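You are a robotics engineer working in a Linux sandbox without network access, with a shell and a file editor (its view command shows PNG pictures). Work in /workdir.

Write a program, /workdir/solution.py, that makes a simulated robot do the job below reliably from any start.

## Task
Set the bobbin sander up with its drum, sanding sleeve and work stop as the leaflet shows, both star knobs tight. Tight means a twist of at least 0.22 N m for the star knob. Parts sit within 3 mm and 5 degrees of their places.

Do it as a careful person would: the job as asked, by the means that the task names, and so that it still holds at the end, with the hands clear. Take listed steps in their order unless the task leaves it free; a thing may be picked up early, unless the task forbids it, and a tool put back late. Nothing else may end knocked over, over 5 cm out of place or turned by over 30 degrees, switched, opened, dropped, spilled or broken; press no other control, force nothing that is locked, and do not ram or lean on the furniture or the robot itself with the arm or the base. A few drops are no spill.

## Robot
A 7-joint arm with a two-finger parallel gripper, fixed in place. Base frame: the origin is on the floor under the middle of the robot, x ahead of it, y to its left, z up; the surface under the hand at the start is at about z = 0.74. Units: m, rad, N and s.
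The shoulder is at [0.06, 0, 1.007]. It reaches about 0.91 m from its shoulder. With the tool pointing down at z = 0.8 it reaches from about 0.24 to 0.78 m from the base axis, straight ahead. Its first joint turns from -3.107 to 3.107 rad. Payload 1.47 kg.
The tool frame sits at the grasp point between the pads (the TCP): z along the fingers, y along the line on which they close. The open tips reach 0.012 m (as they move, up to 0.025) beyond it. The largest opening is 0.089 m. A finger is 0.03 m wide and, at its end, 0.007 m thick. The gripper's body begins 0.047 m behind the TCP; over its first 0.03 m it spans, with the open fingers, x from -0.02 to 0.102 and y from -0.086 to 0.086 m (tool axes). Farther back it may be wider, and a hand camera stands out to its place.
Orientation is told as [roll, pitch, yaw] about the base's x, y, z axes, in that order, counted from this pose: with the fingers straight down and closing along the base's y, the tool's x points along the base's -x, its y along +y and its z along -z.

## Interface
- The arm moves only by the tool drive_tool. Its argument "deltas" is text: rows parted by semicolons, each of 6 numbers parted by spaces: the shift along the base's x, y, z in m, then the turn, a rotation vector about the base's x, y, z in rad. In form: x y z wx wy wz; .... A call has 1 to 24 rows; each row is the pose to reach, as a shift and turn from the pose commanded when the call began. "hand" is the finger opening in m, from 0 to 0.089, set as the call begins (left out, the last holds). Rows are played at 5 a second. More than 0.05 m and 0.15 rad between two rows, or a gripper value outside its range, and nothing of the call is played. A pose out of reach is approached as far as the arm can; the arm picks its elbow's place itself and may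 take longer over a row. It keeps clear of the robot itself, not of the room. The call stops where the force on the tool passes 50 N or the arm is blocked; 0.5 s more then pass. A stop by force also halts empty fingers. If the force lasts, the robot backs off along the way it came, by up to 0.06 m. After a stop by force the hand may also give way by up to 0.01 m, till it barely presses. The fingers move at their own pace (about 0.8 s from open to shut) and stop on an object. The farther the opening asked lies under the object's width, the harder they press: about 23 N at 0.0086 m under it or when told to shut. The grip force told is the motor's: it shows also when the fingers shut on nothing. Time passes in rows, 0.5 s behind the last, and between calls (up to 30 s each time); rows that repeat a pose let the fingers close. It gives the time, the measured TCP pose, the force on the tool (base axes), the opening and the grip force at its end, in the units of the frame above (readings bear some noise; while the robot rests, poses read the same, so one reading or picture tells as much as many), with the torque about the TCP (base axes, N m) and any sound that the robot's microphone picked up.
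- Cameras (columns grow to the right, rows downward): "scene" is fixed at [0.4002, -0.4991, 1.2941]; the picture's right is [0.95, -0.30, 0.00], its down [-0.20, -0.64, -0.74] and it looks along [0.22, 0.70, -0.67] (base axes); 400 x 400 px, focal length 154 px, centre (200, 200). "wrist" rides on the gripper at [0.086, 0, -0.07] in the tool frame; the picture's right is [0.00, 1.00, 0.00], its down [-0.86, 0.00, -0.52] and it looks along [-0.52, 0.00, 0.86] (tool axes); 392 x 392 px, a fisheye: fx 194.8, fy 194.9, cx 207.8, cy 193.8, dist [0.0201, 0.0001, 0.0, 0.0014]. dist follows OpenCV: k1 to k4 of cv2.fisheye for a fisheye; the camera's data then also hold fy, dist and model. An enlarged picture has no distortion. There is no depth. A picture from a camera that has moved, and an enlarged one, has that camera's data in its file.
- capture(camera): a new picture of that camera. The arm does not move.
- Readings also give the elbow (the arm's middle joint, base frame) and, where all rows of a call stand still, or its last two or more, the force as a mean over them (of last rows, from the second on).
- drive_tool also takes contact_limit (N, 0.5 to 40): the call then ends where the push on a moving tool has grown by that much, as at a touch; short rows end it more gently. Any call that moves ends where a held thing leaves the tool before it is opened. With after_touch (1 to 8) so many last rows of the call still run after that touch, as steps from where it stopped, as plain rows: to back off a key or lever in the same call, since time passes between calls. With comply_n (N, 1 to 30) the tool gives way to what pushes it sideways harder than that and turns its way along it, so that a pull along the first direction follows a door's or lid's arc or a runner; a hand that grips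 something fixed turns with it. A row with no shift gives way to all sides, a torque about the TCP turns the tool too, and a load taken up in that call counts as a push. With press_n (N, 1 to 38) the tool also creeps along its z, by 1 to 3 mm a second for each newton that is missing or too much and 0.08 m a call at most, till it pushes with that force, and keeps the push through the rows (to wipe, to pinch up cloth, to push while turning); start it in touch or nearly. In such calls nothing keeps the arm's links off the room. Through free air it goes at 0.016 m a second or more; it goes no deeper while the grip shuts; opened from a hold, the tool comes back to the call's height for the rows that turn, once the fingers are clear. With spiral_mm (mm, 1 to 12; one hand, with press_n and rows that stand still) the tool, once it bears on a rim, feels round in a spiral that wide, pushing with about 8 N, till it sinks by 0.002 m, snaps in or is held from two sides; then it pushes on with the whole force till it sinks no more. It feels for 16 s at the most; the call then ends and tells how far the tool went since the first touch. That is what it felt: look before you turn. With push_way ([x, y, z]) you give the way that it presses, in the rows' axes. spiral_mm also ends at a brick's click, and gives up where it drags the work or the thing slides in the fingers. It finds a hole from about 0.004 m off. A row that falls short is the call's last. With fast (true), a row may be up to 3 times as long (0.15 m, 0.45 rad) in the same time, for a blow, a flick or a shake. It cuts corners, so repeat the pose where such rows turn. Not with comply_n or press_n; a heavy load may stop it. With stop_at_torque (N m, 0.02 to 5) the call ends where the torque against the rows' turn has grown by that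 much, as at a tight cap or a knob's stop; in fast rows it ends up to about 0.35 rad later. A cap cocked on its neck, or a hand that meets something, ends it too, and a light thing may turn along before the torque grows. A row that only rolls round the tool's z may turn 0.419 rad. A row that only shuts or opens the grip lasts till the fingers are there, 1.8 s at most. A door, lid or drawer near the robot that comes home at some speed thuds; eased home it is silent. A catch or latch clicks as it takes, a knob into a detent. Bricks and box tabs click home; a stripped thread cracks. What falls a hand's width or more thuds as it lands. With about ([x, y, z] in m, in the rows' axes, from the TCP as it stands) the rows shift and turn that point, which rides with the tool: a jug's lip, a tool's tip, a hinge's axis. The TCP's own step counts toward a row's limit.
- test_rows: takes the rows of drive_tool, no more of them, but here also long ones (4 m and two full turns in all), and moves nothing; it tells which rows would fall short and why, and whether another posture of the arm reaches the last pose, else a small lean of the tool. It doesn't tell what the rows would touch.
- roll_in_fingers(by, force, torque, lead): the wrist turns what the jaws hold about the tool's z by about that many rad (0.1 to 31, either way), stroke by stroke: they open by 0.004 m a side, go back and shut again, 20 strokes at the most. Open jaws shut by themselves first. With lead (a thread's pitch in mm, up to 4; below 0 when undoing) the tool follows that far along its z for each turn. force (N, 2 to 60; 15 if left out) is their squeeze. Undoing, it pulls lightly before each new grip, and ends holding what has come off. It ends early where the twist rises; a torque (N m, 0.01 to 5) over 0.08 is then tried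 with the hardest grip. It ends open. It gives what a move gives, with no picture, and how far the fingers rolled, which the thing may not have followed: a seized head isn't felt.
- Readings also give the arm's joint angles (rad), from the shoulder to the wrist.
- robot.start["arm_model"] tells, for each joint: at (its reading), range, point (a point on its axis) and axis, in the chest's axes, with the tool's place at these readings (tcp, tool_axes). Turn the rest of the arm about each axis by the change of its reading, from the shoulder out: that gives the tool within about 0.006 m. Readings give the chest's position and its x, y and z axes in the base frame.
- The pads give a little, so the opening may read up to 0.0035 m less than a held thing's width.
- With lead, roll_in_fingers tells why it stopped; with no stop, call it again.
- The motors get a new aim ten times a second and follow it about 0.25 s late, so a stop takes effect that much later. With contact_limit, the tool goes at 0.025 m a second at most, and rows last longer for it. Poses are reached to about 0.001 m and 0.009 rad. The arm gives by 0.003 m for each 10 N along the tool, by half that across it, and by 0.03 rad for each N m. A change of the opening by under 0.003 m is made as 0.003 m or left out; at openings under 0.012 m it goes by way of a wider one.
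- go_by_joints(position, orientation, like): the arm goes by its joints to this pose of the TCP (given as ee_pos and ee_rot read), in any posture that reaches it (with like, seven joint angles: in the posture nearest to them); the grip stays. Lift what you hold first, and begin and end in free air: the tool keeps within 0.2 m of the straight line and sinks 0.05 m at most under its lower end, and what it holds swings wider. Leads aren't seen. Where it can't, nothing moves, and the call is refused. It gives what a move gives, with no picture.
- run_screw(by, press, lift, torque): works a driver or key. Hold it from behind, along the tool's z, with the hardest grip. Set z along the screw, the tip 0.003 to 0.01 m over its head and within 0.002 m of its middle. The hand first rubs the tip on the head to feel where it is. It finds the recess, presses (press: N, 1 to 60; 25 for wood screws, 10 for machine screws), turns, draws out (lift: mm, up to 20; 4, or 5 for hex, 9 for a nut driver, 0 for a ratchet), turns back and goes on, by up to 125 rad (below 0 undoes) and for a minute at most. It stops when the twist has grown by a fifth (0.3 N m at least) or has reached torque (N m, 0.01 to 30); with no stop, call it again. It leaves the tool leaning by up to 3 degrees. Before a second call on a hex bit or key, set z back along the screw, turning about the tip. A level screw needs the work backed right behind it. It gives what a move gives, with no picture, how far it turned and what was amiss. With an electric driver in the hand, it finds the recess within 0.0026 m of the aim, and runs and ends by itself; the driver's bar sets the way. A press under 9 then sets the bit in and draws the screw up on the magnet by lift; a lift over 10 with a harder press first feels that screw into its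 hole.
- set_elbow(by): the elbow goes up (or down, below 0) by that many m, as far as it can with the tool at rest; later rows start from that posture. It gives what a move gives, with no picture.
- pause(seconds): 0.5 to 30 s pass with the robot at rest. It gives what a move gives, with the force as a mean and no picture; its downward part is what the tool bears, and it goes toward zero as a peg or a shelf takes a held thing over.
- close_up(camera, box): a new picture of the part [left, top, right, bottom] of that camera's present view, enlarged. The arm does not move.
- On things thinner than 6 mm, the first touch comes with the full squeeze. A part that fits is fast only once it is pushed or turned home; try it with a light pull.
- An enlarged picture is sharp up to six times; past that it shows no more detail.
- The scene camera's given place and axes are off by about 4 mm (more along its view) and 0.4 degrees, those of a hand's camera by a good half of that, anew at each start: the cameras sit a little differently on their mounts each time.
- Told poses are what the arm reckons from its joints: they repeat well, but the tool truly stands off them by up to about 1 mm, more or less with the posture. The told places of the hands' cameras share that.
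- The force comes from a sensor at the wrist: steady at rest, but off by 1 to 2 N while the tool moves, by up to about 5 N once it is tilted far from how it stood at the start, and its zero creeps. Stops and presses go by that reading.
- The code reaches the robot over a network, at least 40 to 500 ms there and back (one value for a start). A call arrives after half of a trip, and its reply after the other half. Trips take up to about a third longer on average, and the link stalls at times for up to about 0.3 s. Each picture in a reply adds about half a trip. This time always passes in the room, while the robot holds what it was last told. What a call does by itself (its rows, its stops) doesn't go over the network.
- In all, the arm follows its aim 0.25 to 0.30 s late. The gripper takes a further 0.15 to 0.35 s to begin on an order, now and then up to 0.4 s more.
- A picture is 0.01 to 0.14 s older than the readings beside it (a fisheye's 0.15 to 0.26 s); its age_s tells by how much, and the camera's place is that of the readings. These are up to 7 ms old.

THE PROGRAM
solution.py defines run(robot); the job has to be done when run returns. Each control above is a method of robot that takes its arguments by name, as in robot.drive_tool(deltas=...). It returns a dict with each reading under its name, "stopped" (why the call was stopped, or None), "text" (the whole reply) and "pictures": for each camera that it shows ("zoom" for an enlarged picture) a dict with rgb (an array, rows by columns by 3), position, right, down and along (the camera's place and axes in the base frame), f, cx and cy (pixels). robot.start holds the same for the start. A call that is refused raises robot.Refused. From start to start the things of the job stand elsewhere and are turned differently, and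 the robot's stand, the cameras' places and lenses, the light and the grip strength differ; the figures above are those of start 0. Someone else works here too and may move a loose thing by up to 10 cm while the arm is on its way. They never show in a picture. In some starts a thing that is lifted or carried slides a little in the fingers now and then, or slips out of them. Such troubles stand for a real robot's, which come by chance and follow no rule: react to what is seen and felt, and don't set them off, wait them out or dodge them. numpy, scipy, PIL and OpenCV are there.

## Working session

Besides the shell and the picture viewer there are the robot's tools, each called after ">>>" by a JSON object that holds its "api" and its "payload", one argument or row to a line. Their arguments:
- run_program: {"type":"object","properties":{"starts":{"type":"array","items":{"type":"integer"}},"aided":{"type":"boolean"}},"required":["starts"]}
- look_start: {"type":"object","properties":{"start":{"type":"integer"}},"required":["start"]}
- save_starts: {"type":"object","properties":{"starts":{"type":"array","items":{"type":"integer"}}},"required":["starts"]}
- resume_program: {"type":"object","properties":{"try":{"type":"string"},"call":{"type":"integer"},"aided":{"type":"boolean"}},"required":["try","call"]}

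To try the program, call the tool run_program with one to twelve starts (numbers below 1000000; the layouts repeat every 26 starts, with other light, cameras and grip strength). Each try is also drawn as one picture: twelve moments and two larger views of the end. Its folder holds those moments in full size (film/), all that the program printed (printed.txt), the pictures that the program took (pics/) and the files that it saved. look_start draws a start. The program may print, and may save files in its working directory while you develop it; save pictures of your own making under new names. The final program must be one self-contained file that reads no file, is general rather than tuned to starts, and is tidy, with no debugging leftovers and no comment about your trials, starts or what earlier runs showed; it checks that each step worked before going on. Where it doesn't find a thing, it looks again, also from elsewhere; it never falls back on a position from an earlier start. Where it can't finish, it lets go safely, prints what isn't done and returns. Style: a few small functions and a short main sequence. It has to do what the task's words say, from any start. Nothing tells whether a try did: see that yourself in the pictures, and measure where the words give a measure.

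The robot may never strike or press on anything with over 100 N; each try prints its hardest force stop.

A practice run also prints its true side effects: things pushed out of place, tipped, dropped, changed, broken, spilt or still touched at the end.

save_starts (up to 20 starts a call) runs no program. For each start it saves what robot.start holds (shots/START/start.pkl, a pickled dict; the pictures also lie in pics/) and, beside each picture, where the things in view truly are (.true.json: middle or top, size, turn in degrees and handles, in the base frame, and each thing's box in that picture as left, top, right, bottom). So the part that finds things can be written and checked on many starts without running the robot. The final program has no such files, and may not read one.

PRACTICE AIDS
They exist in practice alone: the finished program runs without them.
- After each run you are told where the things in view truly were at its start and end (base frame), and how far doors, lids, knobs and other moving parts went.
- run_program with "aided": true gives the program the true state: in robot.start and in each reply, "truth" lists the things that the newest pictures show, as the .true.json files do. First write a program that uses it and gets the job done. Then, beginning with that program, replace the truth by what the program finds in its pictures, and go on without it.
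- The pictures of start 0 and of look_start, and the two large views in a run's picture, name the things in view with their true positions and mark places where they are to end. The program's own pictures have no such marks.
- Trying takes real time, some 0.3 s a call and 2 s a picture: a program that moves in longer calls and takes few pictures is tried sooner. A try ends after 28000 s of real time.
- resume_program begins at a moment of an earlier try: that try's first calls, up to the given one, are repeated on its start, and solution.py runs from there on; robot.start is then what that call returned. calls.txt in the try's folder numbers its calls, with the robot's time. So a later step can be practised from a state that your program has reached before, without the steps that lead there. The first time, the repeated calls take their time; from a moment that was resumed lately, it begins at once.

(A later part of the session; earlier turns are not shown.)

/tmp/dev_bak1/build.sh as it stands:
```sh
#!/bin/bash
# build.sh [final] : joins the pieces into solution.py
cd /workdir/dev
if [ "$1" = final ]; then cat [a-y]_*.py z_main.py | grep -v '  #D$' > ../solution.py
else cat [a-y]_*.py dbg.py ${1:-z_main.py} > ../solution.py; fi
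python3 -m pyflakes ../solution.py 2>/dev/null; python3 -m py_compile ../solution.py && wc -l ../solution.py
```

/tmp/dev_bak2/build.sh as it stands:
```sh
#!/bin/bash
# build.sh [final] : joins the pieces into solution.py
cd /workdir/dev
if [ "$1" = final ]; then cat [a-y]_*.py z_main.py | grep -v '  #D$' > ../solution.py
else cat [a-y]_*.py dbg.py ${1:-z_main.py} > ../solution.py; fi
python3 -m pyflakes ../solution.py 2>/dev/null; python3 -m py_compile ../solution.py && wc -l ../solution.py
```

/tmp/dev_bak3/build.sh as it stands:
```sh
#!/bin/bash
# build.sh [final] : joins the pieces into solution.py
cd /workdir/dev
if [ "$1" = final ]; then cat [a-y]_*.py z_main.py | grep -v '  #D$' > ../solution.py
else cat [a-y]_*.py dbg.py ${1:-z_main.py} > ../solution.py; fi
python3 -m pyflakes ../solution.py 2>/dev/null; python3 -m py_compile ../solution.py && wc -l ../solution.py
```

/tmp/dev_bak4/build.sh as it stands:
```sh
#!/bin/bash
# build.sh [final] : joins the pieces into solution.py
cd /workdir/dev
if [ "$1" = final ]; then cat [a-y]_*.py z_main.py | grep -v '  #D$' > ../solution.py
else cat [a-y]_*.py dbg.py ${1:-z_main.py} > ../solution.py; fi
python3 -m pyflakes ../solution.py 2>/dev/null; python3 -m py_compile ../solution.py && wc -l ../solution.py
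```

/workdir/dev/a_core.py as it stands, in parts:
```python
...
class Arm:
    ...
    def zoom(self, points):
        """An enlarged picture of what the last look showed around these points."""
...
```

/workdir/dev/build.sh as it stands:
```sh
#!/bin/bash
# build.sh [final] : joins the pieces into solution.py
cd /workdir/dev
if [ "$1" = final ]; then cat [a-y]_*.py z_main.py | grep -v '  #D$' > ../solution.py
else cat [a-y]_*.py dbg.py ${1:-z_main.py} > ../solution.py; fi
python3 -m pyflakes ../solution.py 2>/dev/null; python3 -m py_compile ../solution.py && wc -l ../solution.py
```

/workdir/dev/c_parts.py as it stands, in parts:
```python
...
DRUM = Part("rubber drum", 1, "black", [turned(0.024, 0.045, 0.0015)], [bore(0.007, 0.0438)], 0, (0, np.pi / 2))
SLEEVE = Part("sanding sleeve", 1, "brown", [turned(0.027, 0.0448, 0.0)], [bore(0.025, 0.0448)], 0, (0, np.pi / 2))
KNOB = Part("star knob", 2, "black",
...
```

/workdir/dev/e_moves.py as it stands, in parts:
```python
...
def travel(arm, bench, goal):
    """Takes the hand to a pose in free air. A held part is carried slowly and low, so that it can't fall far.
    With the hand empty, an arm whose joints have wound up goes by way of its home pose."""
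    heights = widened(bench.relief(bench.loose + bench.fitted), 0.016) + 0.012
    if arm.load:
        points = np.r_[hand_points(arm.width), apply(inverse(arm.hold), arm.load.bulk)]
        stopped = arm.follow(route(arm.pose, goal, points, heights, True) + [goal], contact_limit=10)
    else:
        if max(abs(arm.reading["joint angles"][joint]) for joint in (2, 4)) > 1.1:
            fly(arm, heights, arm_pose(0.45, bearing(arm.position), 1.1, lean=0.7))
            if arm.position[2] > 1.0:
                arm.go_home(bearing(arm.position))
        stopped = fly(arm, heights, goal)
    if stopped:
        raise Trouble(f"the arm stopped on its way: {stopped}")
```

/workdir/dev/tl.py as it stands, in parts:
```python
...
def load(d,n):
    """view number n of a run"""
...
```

```bash
cd /workdir && dev/lg 027_start13 "STEP" 900 | grep -v "pause" | grep -E "DROP|NOTE|TROUB|close|between|hold|sound|stopped|held|check" | uniq | sed 's/sanding sleeve //; s/ r=.*F=/ F=/' | cut -c1-150 | head -60
```

```text
    hold 0.0 [ 0.2991 -0.7697  0.8228  0.0716  0.     -0.    ] (0.074,) 0.417
    close @7 [ 0.275  -0.2074  0.7849] q=0.99 tilt=[-0.2  0.3] | true [0.275, -0.207, 0.785] tilt 0 yaw -146.0 err=[ 0.  -0.4 -0.1]
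    hold 0.0 [ 0.2985 -0.7673  0.8229  0.0691  0.0062  0.0011] (0.074,) 0.419
    between @12 [ 0.2749 -0.2074  0.7849] q=0.91 tilt=[-0.2  0.2] | true [0.275, -0.207, 0.785] tilt 0 yaw -146.0 err=[-0.1 -0.4 -0.1]
DROPPED 0.0 0.95
    NOTE [0.362, -0.322, 0.766] tilt 90
    hold 2.1 [ 0.4841 -0.8249  0.7708 -0.0756 -0.6709  0.    ] (0.074,) 0.071
    close @45 [ 0.3613 -0.322   0.7671] q=0.99 tilt=[-35.7  44.8] | true [0.362, -0.322, 0.766] tilt 90 yaw -142.0 err=[-0.7 -0.   1.1]
    hold 2.1 [ 0.483  -0.8255  0.7709 -0.0724 -0.669  -0.0001] (0.074,) 0.073
    between @51 [ 0.3613 -0.3215  0.7663] q=0.81 tilt=[ 35.7 -44.8] | true [0.362, -0.322, 0.766] tilt 90 yaw -142.0 err=[-0.7  0.5  0.3]
TROUBLE regrip
    NOTE [0.362, -0.322, 0.781] tilt 90
  #61 drive {'cl': 2, 'n': 9} t=383.6 p=[0.3865, -0.3532, 0.8262] F=[-0.3, -0.1, 0.1] w=0.0524 g=7.3 stopped in row 9: CONTACT
    hold 0.0 [ 0.4841 -0.8263  0.8228 -0.0464  0.      0.    ] (0.074,) 0.236
    close @68 [ 0.3889 -0.3568  0.7849] q=0.96 tilt=[-0.2  0.3] | true [0.389, -0.357, 0.785] tilt 180 yaw -129.0 err=[-0.1  0.2 -0.1]
    hold 0.0 [ 0.485  -0.826   0.8229 -0.0467  0.006  -0.0001] (0.074,) 0.236
    between @74 [ 0.389  -0.3568  0.785 ] q=0.91 tilt=[-0.2  0.3] | true [0.389, -0.357, 0.785] tilt 180 yaw -129.0 err=[-0.   0.2 -0. ]
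DROPPED 0.0 0.95
    NOTE [0.358, -0.325, 0.766] tilt 90
    hold 2.1 [ 0.4845 -0.8293  0.7708 -0.006  -0.6708  0.    ] (0.074,) 0.07
    close @108 [ 0.3579 -0.3252  0.7671] q=1.00 tilt=[-38.7  42.3] | true [0.358, -0.325, 0.766] tilt 90 yaw -138.0 err=[-0.1 -0.2  1.1]
    hold 2.1 [ 0.4832 -0.8292  0.7709 -0.0004 -0.6691  0.    ] (0.074,) 0.072
    between @114 [ 0.3578 -0.3249  0.7665] q=0.78 tilt=[ 38.6 -42.3] | true [0.358, -0.325, 0.766] tilt 90 yaw -138.0 err=[-0.2  0.1  0.5]
    held @122 [0.5567 0.1089 0.9183] q=0.73 tilt=[-0.4  0.1] off=[ 0.7 -0.5 -0.9] rot=[-0.1 -0.3 -0. ] | true [0.557, 0.11, 0.92] tilt 0 yaw -82.0 err
    held @126 [0.5549 0.1094 0.9195] q=0.73 tilt=[0.1 0.2] off=[ 0.2 -0.2 -0.4] rot=[-0. -0. -0.] | true [0.555, 0.11, 0.921] tilt 0 yaw -82.0 err=[-0
    held @130 [0.556  0.1088 0.9196] q=0.75 tilt=[ 0.2 -0.2] off=[-0.  -0.3  0.2] rot=[-0.   0.1 -0. ] | true [0.556, 0.11, 0.921] tilt 1 yaw -81.0 er
    held @134 [0.5552 0.1094 0.9204] q=0.73 tilt=[-0.4  0.1] off=[0.  0.2 0.2] rot=[-0.  -0.1 -0. ] | true [0.555, 0.11, 0.922] tilt 0 yaw -82.0 err=[
    check @147 [0.5546 0.1096 0.7995] q=0.95 tilt=[-0.4 -0. ] off=[-0.5  0.3 -1.5] rot=[ 0.  -0.4  0. ] | true [0.555, 0.111, 0.801] tilt 0 yaw -81.0 
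```

```bash
cd /workdir && dev/build.sh
```

```text
1513 ../solution.py
```

>>> {"api": "run_program", "payload": {
  "starts": [16,17,18,19,0,11,9,14],
  "aided": true
}}

```text
start 16: the program ran to its end; ended at 1217 s after 451 calls; force stops 0; side effects: none; picture: runs/028_start16/film.png
truly, at the start (base frame, m): drum washer middle [0.651, 0.387, 0.765], turned -93.0 degrees; throat ring middle [0.746, 0.338, 0.766], turned -93.0 degrees; rubber drum middle [0.463, -0.247, 0.785], turned -95.0 degrees; sanding sleeve middle [0.728, -0.167, 0.785], turned -169.0 degrees; drum washer middle [0.646, 0.3, 0.765], turned -93.0 degrees; work stop middle [0.454, -0.092, 0.751], turned 37.0 degrees; star knob middle [0.658, -0.059, 0.753], turned -59.0 degrees; star knob middle [0.639, -0.201, 0.753], turned 12.0 degrees
truly, at the end (base frame, m): drum washer middle [0.605, 0.11, 0.849], turned -105.0 degrees; throat ring middle [0.606, 0.111, 0.762], turned -112.0 degrees; sanding sleeve middle [0.605, 0.11, 0.801], turned -137.0 degrees; work stop middle [0.605, 0.21, 0.777], turned 90.0 degrees; star knob middle [0.605, 0.11, 0.865], turned -3.0 degrees; star knob middle [0.567, 0.21, 0.801], turned 73.0 degrees; parts board middle [0.703, 0.34, 0.753], turned -94.0 degrees; leaflet middle [0.906, 0.01, 0.873], turned -87.0 degrees
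Trying again, as the star knob had to be drawn clear.
The sander is set up.

start 17: the program ran to its end; ended at 1238 s after 495 calls; force stops 0; side effects: none; picture: runs/028_start17/film.png
truly, at the start (base frame, m): drum washer middle [0.138, 0.524, 0.765], turned -38.0 degrees; throat ring middle [0.232, 0.574, 0.766], turned -38.0 degrees; rubber drum middle [0.353, 0.276, 0.785], turned -24.0 degrees; sanding sleeve middle [0.721, 0.181, 0.785], turned 134.0 degrees; drum washer middle [0.207, 0.47, 0.765], turned -38.0 degrees; work stop middle [0.531, 0.097, 0.751], turned 64.0 degrees; star knob middle [0.62, 0.313, 0.753], turned 165.0 degrees; star knob middle [0.43, 0.161, 0.753], turned -48.0 degrees
truly, at the end (base frame, m): drum washer middle [0.456, 0.47, 0.849], turned -84.0 degrees; throat ring middle [0.456, 0.47, 0.762], turned -75.0 degrees; sanding sleeve middle [0.455, 0.47, 0.801], turned 162.0 degrees; work stop middle [0.385, 0.541, 0.777], turned 135.0 degrees; star knob middle [0.456, 0.47, 0.865], turned 72.0 degrees; star knob middle [0.359, 0.514, 0.801], turned -2.0 degrees; parts board middle [0.206, 0.54, 0.753], turned -38.0 degrees; leaflet middle [0.605, 0.725, 0.873], turned -46.0 degrees
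The sander is set up.

start 18: the program ran to its end; ended at 1071 s after 432 calls; force stops 0; side effects: none; picture: runs/028_start18/film.png
truly, at the start (base frame, m): drum washer middle [0.539, 0.366, 0.765], turned -75.0 degrees; throat ring middle [0.644, 0.348, 0.766], turned -75.0 degrees; rubber drum middle [0.46, -0.069, 0.785], turned 154.0 degrees; sanding sleeve middle [0.58, -0.348, 0.785], turned 8.0 degrees; drum washer middle [0.561, 0.28, 0.765], turned -75.0 degrees; work stop middle [0.687, -0.275, 0.751], turned -91.0 degrees; star knob middle [0.542, -0.161, 0.753], turned 17.0 degrees; star knob middle [0.614, -0.184, 0.753], turned -30.0 degrees
truly, at the end (base frame, m): drum washer middle [0.605, 0.06, 0.849], turned -105.0 degrees; throat ring middle [0.605, 0.061, 0.762], turned -103.0 degrees; sanding sleeve middle [0.605, 0.06, 0.801], turned 37.0 degrees; work stop middle [0.604, 0.16, 0.777], turned -90.0 degrees; star knob middle [0.605, 0.06, 0.865], turned 27.0 degrees; star knob middle [0.567, 0.16, 0.801], turned 13.0 degrees; parts board middle [0.603, 0.337, 0.753], turned -75.0 degrees; leaflet middle [0.85, 0.099, 0.873], turned -99.0 degrees
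Trying again, as the work stop does not lie between the fingers as expected.
The sander is set up.

start 19: the program ran to its end; ended at 1131 s after 455 calls; force stops 0; side effects: none; picture: runs/028_start19/film.png
truly, at the start (base frame, m): drum washer middle [0.139, 0.61, 0.765], turned -22.0 degrees; throat ring middle [0.216, 0.683, 0.766], turned -22.0 degrees; rubber drum middle [0.539, 0.153, 0.785], turned 9.0 degrees; sanding sleeve middle [0.598, 0.359, 0.785], turned -133.0 degrees; drum washer middle [0.221, 0.577, 0.765], turned -22.0 degrees; work stop middle [0.637, 0.08, 0.751], turned -67.0 degrees; star knob middle [0.38, 0.312, 0.753], turned -84.0 degrees; star knob middle [0.791, 0.323, 0.753], turned -145.0 degrees
truly, at the end (base frame, m): drum washer middle [0.456, 0.47, 0.849], turned -59.0 degrees; throat ring middle [0.456, 0.47, 0.762], turned -57.0 degrees; sanding sleeve middle [0.457, 0.471, 0.801], turned -119.0 degrees; work stop middle [0.385, 0.542, 0.777], turned -45.0 degrees; star knob middle [0.456, 0.47, 0.865], turned -106.0 degrees; star knob middle [0.359, 0.514, 0.801], turned -122.0 degrees; parts board middle [0.2, 0.644, 0.753], turned -22.0 degrees; leaflet middle [0.657, 0.636, 0.873], turned -37.0 degrees
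Trying again, as the stud's star knob needs another hold.
The sander is set up.

start 0: the program ran to its end; ended at 1221 s after 526 calls; force stops 0; side effects: none; picture: runs/028_start0/film.png
truly, at the start (base frame, m): drum washer middle [0.473, 0.403, 0.765], turned -76.0 degrees; throat ring middle [0.578, 0.384, 0.766], turned -76.0 degrees; rubber drum middle [0.727, -0.179, 0.785], turned 9.0 degrees; sanding sleeve middle [0.584, -0.315, 0.785], turned -165.0 degrees; drum washer middle [0.495, 0.317, 0.765], turned -76.0 degrees; work stop middle [0.4, -0.166, 0.751], turned -55.0 degrees; star knob middle [0.384, -0.321, 0.753], turned -101.0 degrees; star knob middle [0.514, -0.067, 0.753], turned 74.0 degrees
truly, at the end (base frame, m): drum washer middle [0.555, 0.11, 0.849], turned -94.0 degrees; throat ring middle [0.554, 0.11, 0.762], turned -137.0 degrees; sanding sleeve middle [0.556, 0.11, 0.801], turned -112.0 degrees; work stop middle [0.555, 0.211, 0.777], turned -90.0 degrees; star knob middle [0.517, 0.21, 0.801], turned -46.0 degrees; star knob middle [0.555, 0.11, 0.865], turned -11.0 degrees; parts board middle [0.537, 0.373, 0.753], turned -76.0 degrees; leaflet middle [0.781, 0.144, 0.873], turned -94.0 degrees
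Trying again, as the washer slipped out of the fingers.
Trying again, as the work stop slipped out of the fingers.
Trying again, as the work stop needs another hold.
The sander is set up.

start 11: the program ran to its end; ended at 1347 s after 608 calls; force stops 0; side effects: none; picture: runs/028_start11/film.png
truly, at the start (base frame, m): drum washer middle [0.583, 0.538, 0.765], turned -113.0 degrees; throat ring middle [0.654, 0.459, 0.766], turned -113.0 degrees; rubber drum middle [0.716, -0.052, 0.785], turned 76.0 degrees; sanding sleeve middle [0.6, -0.26, 0.785], turned 13.0 degrees; drum washer middle [0.548, 0.457, 0.765], turned -113.0 degrees; work stop middle [0.423, -0.166, 0.751], turned -138.0 degrees; star knob middle [0.546, 0.036, 0.753], turned 161.0 degrees; star knob middle [0.325, 0.036, 0.753], turned -75.0 degrees
truly, at the end (base frame, m): drum washer middle [0.555, 0.21, 0.849], turned -164.0 degrees; throat ring middle [0.555, 0.21, 0.762], turned -64.0 degrees; sanding sleeve middle [0.555, 0.211, 0.801], turned 64.0 degrees; work stop middle [0.554, 0.311, 0.777], turned -90.0 degrees; star knob middle [0.555, 0.21, 0.865], turned -131.0 degrees; star knob middle [0.517, 0.31, 0.801], turned -25.0 degrees; parts board middle [0.615, 0.476, 0.753], turned -113.0 degrees; leaflet middle [0.855, 0.255, 0.873], turned -89.0 degrees
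Trying again, as the throat ring slipped out of the fingers.
Trying again, as the throat ring slipped out of the fingers.
Trying again, as the washer slipped out of the fingers.
Trying again, as the washer slipped out of the fingers.
Trying again, as the washer slipped out of the fingers.
The sander is set up.

start 9: the program ran to its end; ended at 1212 s after 471 calls; force stops 0; side effects: none; picture: runs/028_start9/film.png
truly, at the start (base frame, m): drum washer middle [0.423, 0.42, 0.765], turned -111.0 degrees; throat ring middle [0.497, 0.344, 0.766], turned -111.0 degrees; rubber drum middle [0.412, -0.108, 0.785], turned 93.0 degrees; sanding sleeve middle [0.682, -0.099, 0.785], turned 153.0 degrees; drum washer middle [0.39, 0.338, 0.765], turned -111.0 degrees; work stop middle [0.544, -0.09, 0.751], turned 77.0 degrees; star knob middle [0.582, -0.172, 0.753], turned -9.0 degrees; star knob middle [0.362, 0.071, 0.753], turned -122.0 degrees
truly, at the end (base frame, m): throat ring middle [0.555, 0.11, 0.762], turned -129.0 degrees; sanding sleeve middle [0.555, 0.11, 0.801], turned 164.0 degrees; drum washer middle [0.555, 0.11, 0.849], turned -170.0 degrees; work stop middle [0.556, 0.211, 0.777], turned 90.0 degrees; star knob middle [0.517, 0.21, 0.801], turned 14.0 degrees; star knob middle [0.555, 0.11, 0.865], turned -138.0 degrees; parts board middle [0.457, 0.36, 0.753], turned -111.0 degrees; leaflet middle [0.776, 0.187, 0.873], turned -94.0 degrees
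Trying again, as the washer slipped out of the fingers.
The sander is set up.

start 14: the program ran to its end; ended at 1105 s after 466 calls; force stops 0; side effects: none; picture: runs/028_start14/film.png
truly, at the start (base frame, m): drum washer middle [0.447, 0.309, 0.765], turned -62.0 degrees; throat ring middle [0.554, 0.315, 0.766], turned -62.0 degrees; rubber drum middle [0.487, -0.21, 0.785], turned 77.0 degrees; sanding sleeve middle [0.765, -0.288, 0.785], turned -62.0 degrees; drum washer middle [0.488, 0.231, 0.765], turned -62.0 degrees; work stop middle [0.648, -0.162, 0.751], turned 86.0 degrees; star knob middle [0.459, -0.055, 0.753], turned -97.0 degrees; star knob middle [0.345, -0.222, 0.753], turned -84.0 degrees
truly, at the end (base frame, m): drum washer middle [0.605, 0.01, 0.849], turned -135.0 degrees; throat ring middle [0.605, 0.01, 0.762], turned -96.0 degrees; sanding sleeve middle [0.605, 0.009, 0.801], turned -42.0 degrees; work stop middle [0.605, 0.111, 0.777], turned 90.0 degrees; star knob middle [0.605, 0.01, 0.865], turned -150.0 degrees; star knob middle [0.567, 0.11, 0.801], turned -46.0 degrees; parts board middle [0.516, 0.295, 0.753], turned -62.0 degrees; leaflet middle [0.866, 0.101, 0.873], turned -98.0 degrees
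Trying again, as the work stop had to be drawn clear.
The sander is set up.
```

```bash
cd /workdir && for s in 11 0 9; do echo == $s; sed 's/ J=\[[^]]*\]//; s/ T=\[[^]]*\]//; s/ mean force.*\]//; s/contact_limit/cl/' runs/028_start$s/log.txt | grep -v '^  #[0-9]* \(capture\|close_up\|pause\)' | grep -v "spot " | uniq | grep -B4 -A2 "TROUBLE.*slipped" | sed 's/ r=\[[^]]*\]//' | cut -c1-210; done
```

```text
== 11
  #91 drive {'cl': 4, 'n': 1} t=154.4 p=[0.6671, 0.4234, 0.7938] F=[0.3, -0.3, -0.2] w=0.0343 g=0.1 
  #92 drive {'hand': 0.0065, 'n': 6} t=156.8 p=[0.6671, 0.4234, 0.7938] F=[0.3, -0.3, -0.3] w=0.0163 g=23.4
  #93 drive {'n': 3} t=158.0 p=[0.6666, 0.4237, 0.8075] F=[0.2, -0.2, -0.6] w=0.0163 g=0.1 
  #94 drive {'cl': 10, 'n': 20} t=158.5 p=[0.6667, 0.4238, 0.8079] F=[0.3, -0.2, -0.6] w=0.0068 g=0.0 stopped in row 1: the held thing left the tool; the commanded pose is now the measured one
TROUBLE the throat ring slipped out of the fingers
    NOTE throat ring [0.657, 0.458, 0.766] tilt 0
  #100 drive {'n': 2} t=163.0 p=[0.6668, 0.4232, 0.8743] F=[0.2, -0.3, -0.8] w=0.0068 g=0.0 
--
  #130 drive {'cl': 4, 'n': 1} t=212.6 p=[0.627, 0.4826, 0.7936] F=[0.1, -0.3, -0.1] w=0.0337 g=0.0 
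  #131 drive {'hand': 0.0065, 'n': 6} t=214.9 p=[0.6267, 0.4827, 0.7933] F=[0.2, -0.1, 0.2] w=0.0173 g=28.1
  #132 drive {'n': 3} t=216.2 p=[0.6271, 0.4829, 0.8075] F=[0.4, -0.1, -0.5] w=0.0173 g=27.9 
  #133 drive {'cl': 10, 'n': 20} t=226.8 p=[0.5743, 0.313, 0.9029] F=[0.3, -0.1, -0.1] w=0.0054 g=0.1 stopped in row 14: the held thing left the tool; the commanded pose is now the measured one
TROUBLE the throat ring slipped out of the fingers
    NOTE throat ring [0.592, 0.295, 0.77] tilt 0
  #138 drive {'n': 1} t=230.5 p=[0.5744, 0.3132, 0.9251] F=[0.3, -0.7, 0.5] w=0.0054 g=0.1 
--
  #290 drive {'cl': 4, 'n': 1} t=511.8 p=[0.581, 0.5353, 0.7851] F=[0.3, -0.5, 0.1] w=0.0677 g=0.0 
  #291 drive {'hand': 0.043, 'n': 6} t=514.0 p=[0.5808, 0.5353, 0.785] F=[0.3, -0.4, -0.1] w=0.052 g=24.3
  #292 drive {'n': 3} t=515.2 p=[0.58, 0.5351, 0.7987] F=[0.2, -0.2, -0.7] w=0.052 g=23.8 
  #293 drive {'cl': 10, 'n': 20} t=519.1 p=[0.5897, 0.46, 0.802] F=[0.3, 0.2, -0.3] w=0.0428 g=0.1 stopped in row 6: the held thing left the tool; the commanded pose is now the measured one
TROUBLE the washer slipped out of the fingers
    NOTE drum washer [0.591, 0.476, 0.755] tilt 0
  #298 drive {'n': 3} t=523.1 p=[0.5898, 0.4602, 0.8746] F=[0.4, -0.4, 0.1] w=0.0428 g=0.1 
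--
    between washer @326 [0.5894 0.4776 0.755 ] q=0.72 tilt=[0. 0.] | true [0.591, 0.476, 0.755] tilt 0 yaw -120.0 err=[-1.6  1.6  0. ]
  #327 drive {'cl': 4, 'n': 1} t=570.8 p=[0.5883, 0.4773, 0.781] F=[0.3, -0.2, 0.1] w=0.068 g=0.0 
  #328 drive {'hand': 0.043, 'n': 6} t=573.0 p=[0.5883, 0.4773, 0.781] F=[0.6, -0.5, 0.0] w=0.0524 g=23.7
  #329 drive {'n': 3} t=574.3 p=[0.5883, 0.4773, 0.7953] F=[0.3, -0.2, 0.0] w=0.0428 g=0.0 stopped in row 3: the held thing left the tool; the commanded pose is now the measured one
TROUBLE the washer slipped out of the fingers
    NOTE drum washer [0.591, 0.477, 0.755] tilt 0
  #334 drive {'n': 3} t=578.0 p=[0.5878, 0.4771, 0.8741] F=[0.6, -0.3, 0.1] w=0.0428 g=0.0 
--
  #363 drive {'cl': 4, 'n': 1} t=627.5 p=[0.5877, 0.478, 0.7796] F=[0.2, -0.3, 0.1] w=0.068 g=0.2 
  #364 drive {'hand': 0.043, 'n': 6} t=629.7 p=[0.5878, 0.4777, 0.7795] F=[0.3, -0.5, -0.1] w=0.0524 g=23.1
  #365 drive {'n': 3} t=630.9 p=[0.5882, 0.478, 0.7939] F=[0.3, -0.2, -1.4] w=0.0524 g=23.8 
  #366 drive {'cl': 10, 'n': 20} t=635.1 p=[0.5902, 0.3941, 0.8057] F=[0.5, -0.6, 0.4] w=0.0428 g=0.1 stopped in row 7: the held thing left the tool; the commanded pose is now the measured one
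TROUBLE the washer slipped out of the fingers
    NOTE drum washer [0.593, 0.408, 0.755] tilt 0
  #372 drive {'n': 2} t=639.6 p=[0.5896, 0.393, 0.8732] F=[0.0, -0.1, -0.2] w=0.0428 g=0.1 
== 0
    between washer @193 [0.4736 0.4014 0.765 ] q=0.94 tilt=[0. 0.] | true [0.473, 0.402, 0.765] tilt 0 yaw -76.0 err=[ 0.6 -0.6  0. ]
  #194 drive {'cl': 4, 'n': 1} t=346.9 p=[0.4703, 0.3996, 0.7841] F=[0.1, -0.2, 0.4] w=0.0679 g=0.1 
  #195 drive {'hand': 0.043, 'n': 6} t=349.2 p=[0.4704, 0.3995, 0.7843] F=[0.2, 0.3, 1.0] w=0.0533 g=22.4
  #196 drive {'n': 3} t=350.7 p=[0.4712, 0.3998, 0.7984] F=[-0.1, -0.2, 0.5] w=0.0428 g=0.0 stopped in row 3: the held thing left the tool; the commanded pose is now the measured one
TROUBLE the washer slipped out of the fingers
    NOTE drum washer [0.473, 0.403, 0.765] tilt 0
  #201 drive {'n': 3} t=354.2 p=[0.4711, 0.3996, 0.8739] F=[0.4, 0.4, 0.5] w=0.0428 g=0.1 
--
  #347 drive {'cl': 4, 'n': 1} t=758.8 p=[0.3963, -0.169, 0.7724] F=[-0.4, -0.4, 0.7] w=0.0577 g=0.1 
  #348 drive {'hand': 0.027, 'n': 6} t=761.2 p=[0.3965, -0.1687, 0.7729] F=[-0.5, -0.3, 0.6] w=0.0381 g=22.1
  #349 drive {'n': 3} t=762.4 p=[0.3961, -0.1684, 0.7864] F=[-0.4, -0.3, -0.5] w=0.0381 g=22.8 
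  #350 drive {'cl': 10, 'n': 20} t=770.0 p=[0.4968, -0.049, 0.8111] F=[-0.7, -0.1, 0.8] w=0.0267 g=0.0 stopped in row 14: the held thing left the tool; the commanded pose is now the measured one
TROUBLE the work stop slipped out of the fingers
    NOTE work stop [0.49, -0.074, 0.751] tilt 0
  #356 drive {'n': 2} t=774.4 p=[0.4962, -0.0487, 0.8745] F=[-0.1, -0.1, 0.3] w=0.0267 g=0.0 
== 9
  #49 drive {'cl': 4, 'n': 1} t=86.8 p=[0.3911, 0.3359, 0.7839] F=[0.0, -0.2, 0.1] w=0.0679 g=0.0 
  #50 drive {'hand': 0.043, 'n': 6} t=89.2 p=[0.3912, 0.336, 0.7839] F=[0.1, -0.3, 0.2] w=0.0528 g=25.7
  #51 drive {'n': 3} t=90.7 p=[0.3909, 0.3357, 0.7978] F=[-0.1, -0.4, -1.0] w=0.0528 g=25.8 
  #52 drive {'cl': 10, 'n': 20} t=95.3 p=[0.3602, 0.2529, 0.7973] F=[0.1, -0.2, 0.0] w=0.0427 g=0.0 stopped in row 6: the held thing left the tool; the commanded pose is now the measured one
TROUBLE the washer slipped out of the fingers
    NOTE drum washer [0.362, 0.27, 0.743] tilt 0
  #57 drive {'n': 3} t=99.9 p=[0.3599, 0.2524, 0.8737] F=[0.0, -0.1, 0.0] w=0.0427 g=0.1 
```

```bash
cd /workdir && for s in 16 18 19; do echo == $s; sed 's/ J=\[[^]]*\]//; s/ T=\[[^]]*\]//; s/ mean force.*\]//; s/contact_limit/cl/' runs/028_start$s/log.txt | grep -v '^  #[0-9]* \(capture\|close_up\|pause\)' | grep -v "spot " | uniq | grep -B8 -A3 "TROUBLE" | cut -c1-190; done; for s in 16 17 18 19 0 11 9 14; do grep -h "^S \[" runs/028_start$s/log.txt | cut -c1-170;  grep -h "strokes [0-9]" runs/028_start$s/log.txt | tr '\n' ' '; done
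```

```text
== 16
  #231 drive {'hand': 0.089, 'n': 14} t=471.0 p=[0.6588, -0.0591, 0.8782] r=[0.002, 0.597, 3.042] F=[-0.7, 1.0, 0.1] w=0.0883 g=0.1 
    close star knob @235 [ 0.657  -0.0589  0.7535] q=0.98 tilt=[ 0. -0.] | true [0.658, -0.059, 0.753] tilt 0 yaw -59.0 err=[-1.   0.1  0.5]
    hold star knob NONE
  #236 drive {'hand': 0.089, 'n': 4} t=477.4 p=[0.653, -0.0591, 0.8779] r=[0.003, 0.696, -3.138] F=[-0.8, 0.9, 0.4] w=0.0888 g=0.1 
  #237 drive {'hand': 0, 'n': 6} t=480.4 p=[0.6536, -0.0582, 0.8777] r=[0.002, 0.703, -3.138] F=[-1.1, 0.9, 0.3] w=0.0 g=22.0
  #238 drive {'cl': 4, 'n': 9} t=485.0 p=[0.6532, -0.0594, 0.7955] r=[0.002, 0.703, -3.138] F=[-1.0, 1.0, 0.4] w=0.0 g=21.6 stopped in row 9: CONTACT
  #239 drive {'press_n': 6, 'push_way': [0, 0, -1], 'n': 11} t=488.1 p=[0.6549, -0.0892, 0.7952] r=[-0.002, 0.707, 3.14] F=[-0.7, 1.8, 5.5] w=0.0 g=21.5 
  #240 drive {'n': 1} t=489.1 p=[0.6531, -0.0889, 0.8102] r=[-0.004, 0.698, 3.138] F=[-1.0, 1.0, 0.1] w=0.0 g=20.5 
TROUBLE the star knob had to be drawn clear
    NOTE star knob [0.66, -0.089, 0.753] tilt 0
  #246 drive {'n': 2} t=495.7 p=[0.653, -0.0886, 0.8742] r=[-0.002, 0.698, 3.14] F=[-0.8, 1.1, 0.2] w=0.0 g=21.4 
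  #247 drive {'hand': 0.089, 'n': 16} t=500.8 p=[0.6049, 0.1098, 0.9317] r=[0.003, 0.007, -2.943] F=[0.5, 0.4, 0.0] w=0.0883 g=0.1 
== 18
    hold work stop 0.0 [ 0.68   -0.4168  0.7726  0.3894  0.6999  0.    ] (0.058,) 0.168
  #289 drive {'hand': 0.089, 'n': 20} t=674.2 p=[0.6842, -0.2099, 0.8908] r=[-0.004, 0.583, 3.133] F=[0.2, -0.2, -1.3] w=0.0883 g=0.0 
  #290 drive {'hand': 0.089, 'n': 5} t=675.9 p=[0.6811, -0.2768, 0.8776] r=[0.007, 0.698, 3.114] F=[-0.2, -0.3, -1.2] w=0.0883 g=0.0 
    close work stop @294 [ 0.686  -0.2756  0.751 ] q=0.87 tilt=[-0. -0.] | true [0.687, -0.275, 0.751] tilt 0 yaw -91.0 err=[-1.  -0.6  0. ]
    hold work stop 0.0 [ 0.6798 -0.4172  0.7727  0.3908  0.7001 -0.0001] (0.058,) 0.168
  #295 drive {'hand': 0.058, 'n': 6} t=681.4 p=[0.6812, -0.2766, 0.8777] r=[0.007, 0.696, 3.114] F=[-0.2, -0.4, -1.4] w=0.0576 g=0.0
  #296 drive {'cl': 4, 'n': 4} t=686.2 p=[0.6812, -0.2758, 0.7741] r=[0.0, 0.703, 3.11] F=[0.1, -0.3, -1.3] w=0.0576 g=0.1 
    between work stop @300 [ 0.6865 -0.2776  0.751 ] q=0.11 tilt=[-0. -0.] | true [0.593, -0.256, 0.751] tilt 0 yaw -92.0 err=[ 93.5 -21.6   0. ]
TROUBLE the work stop does not lie between the fingers as expected
    NOTE work stop [0.593, -0.256, 0.751] tilt 0
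  #305 drive {'n': 3} t=692.7 p=[0.6807, -0.2759, 0.8715] r=[0.0, 0.703, 3.11] F=[0.0, -0.3, -1.4] w=0.0576 g=0.2 
  #306 drive {'hand': 0.089, 'n': 20} t=697.7 p=[0.6656, 0.0248, 0.9024] r=[-0.002, 0.239, -2.962] F=[0.1, -0.6, -1.2] w=0.0883 g=0.0 
== 19
    hold star knob 7.4 [ 0.7937  0.4151  0.7804  0.1917  0.7002 -0.0001] (0.056,) 0.064
  #341 drive {'hand': 0.089, 'n': 5} t=784.9 p=[0.7855, 0.3198, 0.8777] r=[0.01, 0.7, -2.525] F=[-0.3, -0.3, 0.2] w=0.0888 g=0.1 
  #342 drive {'hand': 0.056, 'n': 6} t=787.4 p=[0.7856, 0.3202, 0.8784] r=[0.01, 0.702, -2.526] F=[-0.4, -0.2, 0.1] w=0.056 g=0.0
  #343 drive {'cl': 4, 'n': 4} t=791.9 p=[0.7857, 0.3209, 0.7796] r=[-0.002, 0.7, -2.533] F=[-0.2, -0.3, 0.4] w=0.056 g=0.1 
    between star knob @346 [0.7903 0.3224 0.7535] q=0.81 tilt=[ 0. -0.] | true [0.791, 0.323, 0.753] tilt 0 yaw -145.0 err=[-0.7 -0.6  0.5]
  #347 drive {'cl': 4, 'n': 1} t=794.3 p=[0.7859, 0.3192, 0.7799] r=[-0.002, 0.698, -2.534] F=[-0.1, -0.2, 0.2] w=0.056 g=0.0 
  #348 drive {'hand': 0.024, 'n': 6} t=796.7 p=[0.7859, 0.3193, 0.78] r=[-0.002, 0.698, -2.532] F=[-0.1, -0.2, 0.1] w=0.0352 g=27.7
  #349 drive {'n': 3} t=798.1 p=[0.7862, 0.3203, 0.7939] r=[0.0, 0.698, -2.532] F=[-0.3, -0.3, -0.3] w=0.0352 g=27.9 
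TROUBLE the stud's star knob needs another hold
    NOTE star knob [0.792, 0.322, 0.767] tilt 0
  #355 drive {'cl': 10, 'n': 11} t=808.7 p=[0.6628, 0.2538, 0.7962] r=[0.005, 0.702, -2.787] F=[-0.1, 0.1, 0.5] w=0.0352 g=27.4 
  #356 drive {'cl': 2, 'n': 9} t=811.0 p=[0.6627, 0.2556, 0.78] r=[0.005, 0.702, -2.787] F=[-0.3, 0.1, 0.9] w=0.0352 g=27.5 stopped in row 9: CONTACT
S [0.6047 0.1102 0.766 ] 0.019640741672167332 errors [ 0.   0.3 -0.1 -0.3 -0.2  0.7 -0.1  0.4  0.  -2.4  0.2 -1.7 -2.2] board [0.7021 0.3398]
    strokes 12     strokes 12 S [0.4538 0.473  0.766 ] 45.23563303496828 errors [ 0.  -0.1  2.3  0.5  1.6 -0.6 -0.1 -0.9  1.4 -2.7 -1.9  1.2  0.1] board [0.2034 0.5422]
    strokes 12     strokes 12 S [0.6052 0.0602 0.766 ] -0.06031373439909675 errors [ 0.   0.3  0.7  0.3  0.1  1.3 -0.3 -0.   1.4  4.   4.7  1.4 -3.9] board [0.6034 0.3366]
    strokes 12     strokes 12 S [0.4556 0.4711 0.766 ] 44.983146915983454 errors [-0.   0.5 -0.9 -1.6  3.3  0.3  0.1 -1.7 -0.3  2.2 -0.7 -2.4  1.9] board [0.1998 0.6447]
    strokes 12     strokes 12 S [0.5543 0.1098 0.766 ] -0.017201317030735637 errors [ 0.  -0.3 -0.4  0.1 -0.1  1.4  0.1 -0.6 -0.2 -2.3 -2.5  0.5  1.7] board [0.536  0.3721]
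    strokes 12     strokes 12 S [0.5547 0.2118 0.766 ] 0.04442397371293785 errors [ 0.   1.3  1.5 -0.  -0.8 -0.5 -0.1  0.6  1.  -2.   4.6  3.9  1.9] board [0.6163 0.4793]
    strokes 12     strokes 11 S [0.5553 0.1099 0.766 ] -0.09556256743364958 errors [-0.   1.5 -1.3 -2.5  1.4  0.1 -0.  -2.5 -2.   3.1  2.  -1.8 -0.3] board [0.4568 0.361 ]
    strokes 12     strokes 12 S [0.6054 0.0096 0.766 ] -0.09426389363112443 errors [-0.  -0.8 -0.8 -0.6 -0.2 -1.2 -0.2 -0.2  0.7 -0.1  1.7  1.9 -4.4] board [0.5155 0.296 ]
    strokes 12     strokes 12 
```

```bash
cd /workdir && ls runs/002_start1/pics runs/003_start11/pics | head -40; ls /tmp/*.png | head -30; ls . 
```

```text
runs/002_start1/pics:
000_scene.json
000_scene.png
000_wrist.json
000_wrist.png

runs/003_start11/pics:
000_scene.json
000_scene.png
000_wrist.json
000_wrist.png
001_zoom.json
001_zoom.png
002_zoom.json
002_zoom.png
003_zoom.json
003_zoom.png
004_zoom.json
004_zoom.png
005_zoom.json
005_zoom.png
006_zoom.json
006_zoom.png
007_zoom.json
007_zoom.png
008_zoom.json
008_zoom.png
/tmp/a.png
/tmp/b.png
/tmp/m_scene0.png
/tmp/m_scene1.png
/tmp/m_wrist0.png
/tmp/m_wrist1.png
__pycache__
dev
pics
runs
shots
solution.py
start0
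```

```bash
cd /workdir && ls runs/004_start11/pics runs/005_start11/pics | grep png | tr '\n' ' '; python3 - <<'EOF'
from PIL import Image, ImageDraw
import glob
fs=sorted(glob.glob('runs/004_start11/pics/*zoom.png'))[:12]
ims=[Image.open(f).convert('RGB').resize((300,300)) for f in fs]
M=Image.new('RGB',(1200,900))
for i,im in enumerate(ims):
    ImageDraw.Draw(im).text((2,2),fs[i][-12:],fill=(255,0,0)); M.paste(im,(i%4*300,i//4*300))
M.save('/tmp/a.png')
EOF
```

```text
000_scene.png 000_wrist.png 002_wrist.png 003_zoom.png 004_zoom.png 005_zoom.png 006_zoom.png 009_wrist.png 010_zoom.png 011_zoom.png 012_zoom.png 013_zoom.png 015_wrist.png 016_zoom.png 017_zoom.png 018_zoom.png 019_zoom.png 022_wrist.png 023_zoom.png 024_zoom.png 025_zoom.png 026_zoom.png 028_zoom.png 031_zoom.png 034_zoom.png 035_wrist.png 038_zoom.png 041_wrist.png 042_zoom.png 043_zoom.png 047_wrist.png 048_zoom.png 049_zoom.png 053_wrist.png 054_zoom.png 055_zoom.png 059_wrist.png 060_zoom.png 061_zoom.png 000_scene.png 000_wrist.png 006_wrist.png 008_wrist.png 009_wrist.png 015_zoom.png 016_zoom.png 020_zoom.png 021_zoom.png 024_zoom.png 025_zoom.png 029_zoom.png 030_zoom.png 033_zoom.png 034_zoom.png 038_zoom.png 039_zoom.png 042_zoom.png 043_zoom.png 047_zoom.png 048_zoom.png 
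```

View /tmp/a.png

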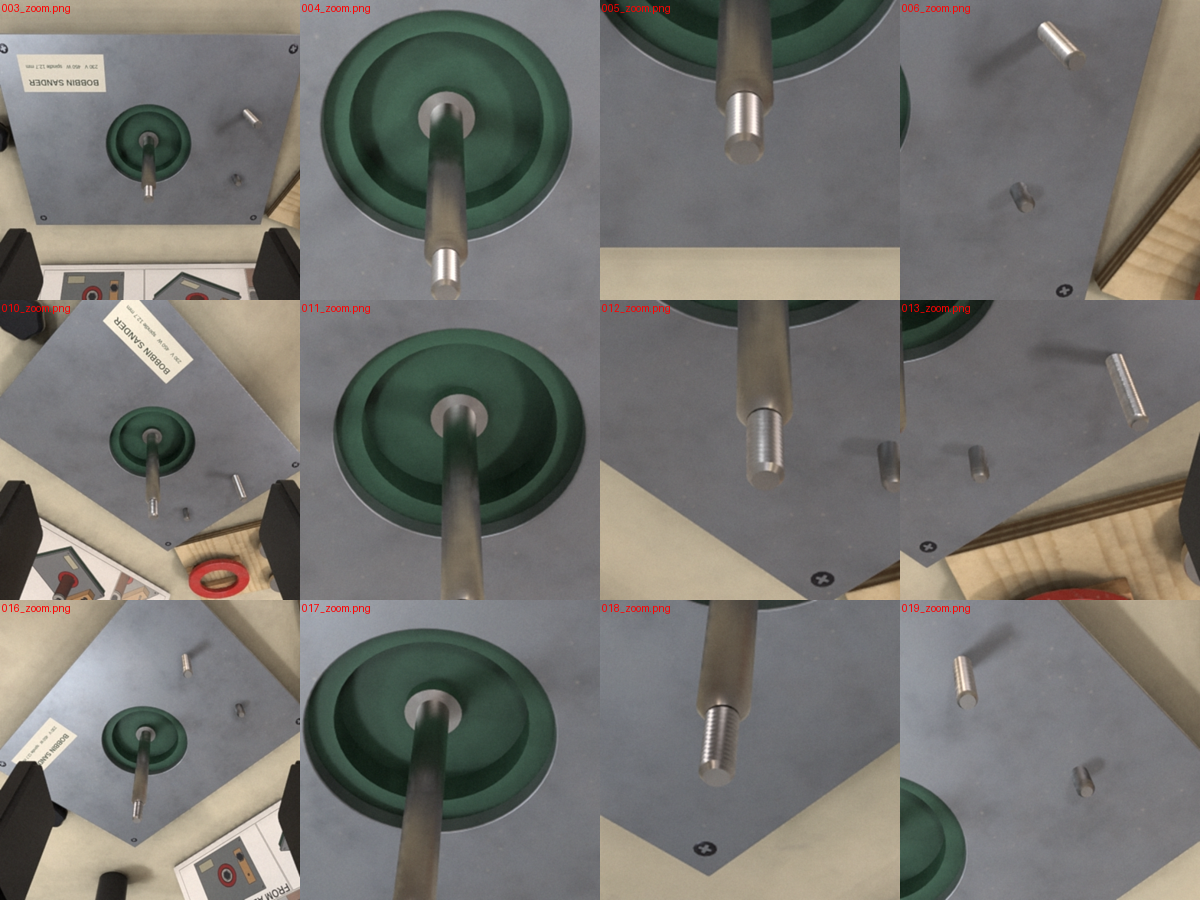

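```bash
cd /workdir && python3 - <<'EOF'
from PIL import Image, ImageDraw
import glob
fs=sorted(glob.glob('runs/003_start11/pics/*zoom.png'))[:8]
ims=[Image.open(f).convert('RGB').resize((450,450),Image.LANCZOS) for f in fs]
M=Image.new('RGB',(1800,900))
for i,im in enumerate(ims):
    ImageDraw.Draw(im).text((2,2),fs[i][-12:],fill=(255,0,0)); M.paste(im,(i%4*450,i//4*450))
M.save('/tmp/a.png')
EOF
```

```text
(no output)
```

View /tmp/a.png

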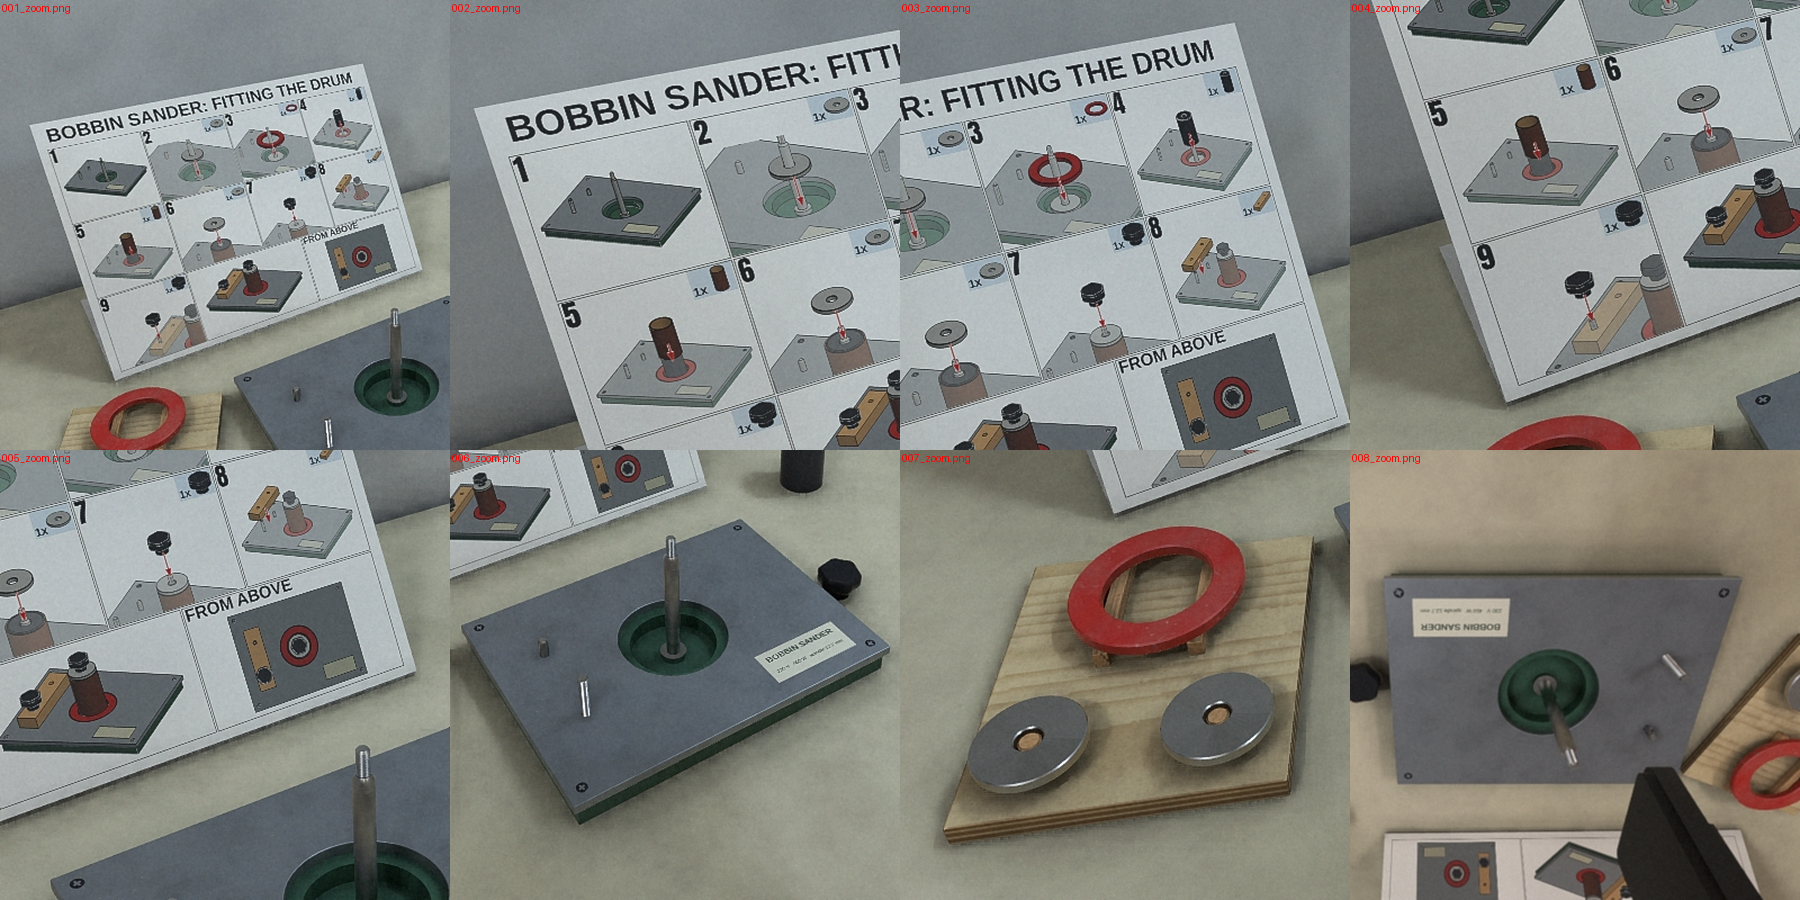

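```bash
cd /workdir && python3 - <<'EOF'
import pickle,numpy as np,json,glob
np.set_printoptions(precision=4,suppress=True)
for s in range(20):
    d=pickle.load(open(f'shots/{s}/start.pkl','rb')); m=d['arm_model']
    t=json.load(open(glob.glob(f'shots/{s}/pics/*scene.true.json')[0]))
    t=t if isinstance(t,list) else t.get('things',t)
    print(s,d['chest position'],np.array(m['point'][0]),np.array(m['point'][1]),d['ee_pos'],d['ee_rot'],sorted({x['centre'][2] for x in t if 'knob' in x['name']}))
EOF
awk 'length>120 && !/#D$/ {print FILENAME":"FNR": "length}' dev/[a-z]_*.py
```

```text
0 [-0.0001, 0.0002, 1.0069] [0.06 0.   0.  ] [0.06 0.   0.  ] [0.3846, -0.1066, 1.1213] [0.0, 0.0, 0.0] [0.753]
1 [-0.0002, -0.0001, 1.0071] [0.06 0.   0.  ] [0.06 0.   0.  ] [0.1505, 0.399, 1.1247] [0.0, 0.001, 0.002] [0.753]
2 [0.0, 0.0, 1.007] [0.06 0.   0.  ] [0.06 0.   0.  ] [0.408, 0.3442, 1.0562] [-0.002, 0.002, 0.0] [0.753]
3 [-0.0001, -0.0, 1.007] [0.06 0.   0.  ] [0.06 0.   0.  ] [0.4045, 0.2251, 1.0534] [0.0, 0.0, 0.002] [0.753]
4 [0.0, 0.0, 1.007] [0.06 0.   0.  ] [0.06 0.   0.  ] [0.4117, 0.0078, 1.0993] [0.002, -0.001, -0.003] [0.753]
5 [-0.0, 0.0, 1.0071] [0.06 0.   0.  ] [0.06 0.   0.  ] [0.3664, 0.3438, 1.0914] [-0.002, 0.002, 0.002] [0.753]
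6 [-0.0, 0.0001, 1.007] [0.06 0.   0.  ] [0.06 0.   0.  ] [0.3855, 0.0715, 1.1029] [0.0, 0.0, 0.0] [0.753]
7 [-0.0, -0.0001, 1.007] [0.06 0.   0.  ] [0.06 0.   0.  ] [0.3796, 0.1645, 1.052] [0.002, -0.002, 0.0] [0.753]
8 [0.0, -0.0, 1.0071] [0.06 0.   0.  ] [0.06 0.   0.  ] [0.2234, -0.2831, 1.1503] [0.0, 0.0, 0.0] [0.753]
9 [-0.0001, -0.0001, 1.0069] [0.06 0.   0.  ] [0.06 0.   0.  ] [0.3915, 0.0039, 1.0498] [-0.002, 0.0, 0.0] [0.753]
10 [-0.0, -0.0002, 1.0071] [0.06 0.   0.  ] [0.06 0.   0.  ] [0.0052, 0.4865, 1.1103] [0.0, 0.0, 0.002] [0.753]
11 [-0.0001, -0.0002, 1.007] [0.06 0.   0.  ] [0.06 0.   0.  ] [0.4104, 0.114, 1.0654] [0.0, 0.0, 0.002] [0.753]
12 [0.0001, -0.0, 1.0068] [0.06 0.   0.  ] [0.06 0.   0.  ] [0.4191, -0.0301, 1.1179] [-0.005, 0.002, -0.002] [0.753]
13 [-0.0001, 0.0001, 1.007] [0.06 0.   0.  ] [0.06 0.   0.  ] [0.3909, -0.0262, 1.1164] [0.0, 0.0, 0.0] [0.753]
14 [-0.0001, 0.0001, 1.0069] [0.06 0.   0.  ] [0.06 0.   0.  ] [0.3757, -0.1091, 1.1214] [0.004, 0.002, -0.002] [0.753]
15 [-0.0, 0.0001, 1.0069] [0.06 0.   0.  ] [0.06 0.   0.  ] [0.1156, 0.5155, 1.0781] [0.002, 0.0, -0.005] [0.753]
16 [0.0001, -0.0001, 1.0069] [0.06 0.   0.  ] [0.06 0.   0.  ] [0.3052, 0.097, 1.1559] [0.0, 0.0, 0.002] [0.753]
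17 [-0.0, -0.0001, 1.007] [0.06 0.   0.  ] [0.06 0.   0.  ] [0.3947, 0.294, 1.143] [0.0, -0.002, 0.002] [0.753]
18 [0.0002, -0.0001, 1.007] [0.06 0.   0.  ] [0.06 0.   0.  ] [0.3707, -0.1273, 1.1033] [0.0, -0.001, 0.0] [0.753]
19 [-0.0, -0.0002, 1.0071] [0.06 0.   0.  ] [0.06 0.   0.  ] [0.4213, 0.1469, 1.1268] [-0.002, -0.001, 0.004] [0.753]
dev/d_bench.py:55: 123
dev/g_fit.py:33: 125
```

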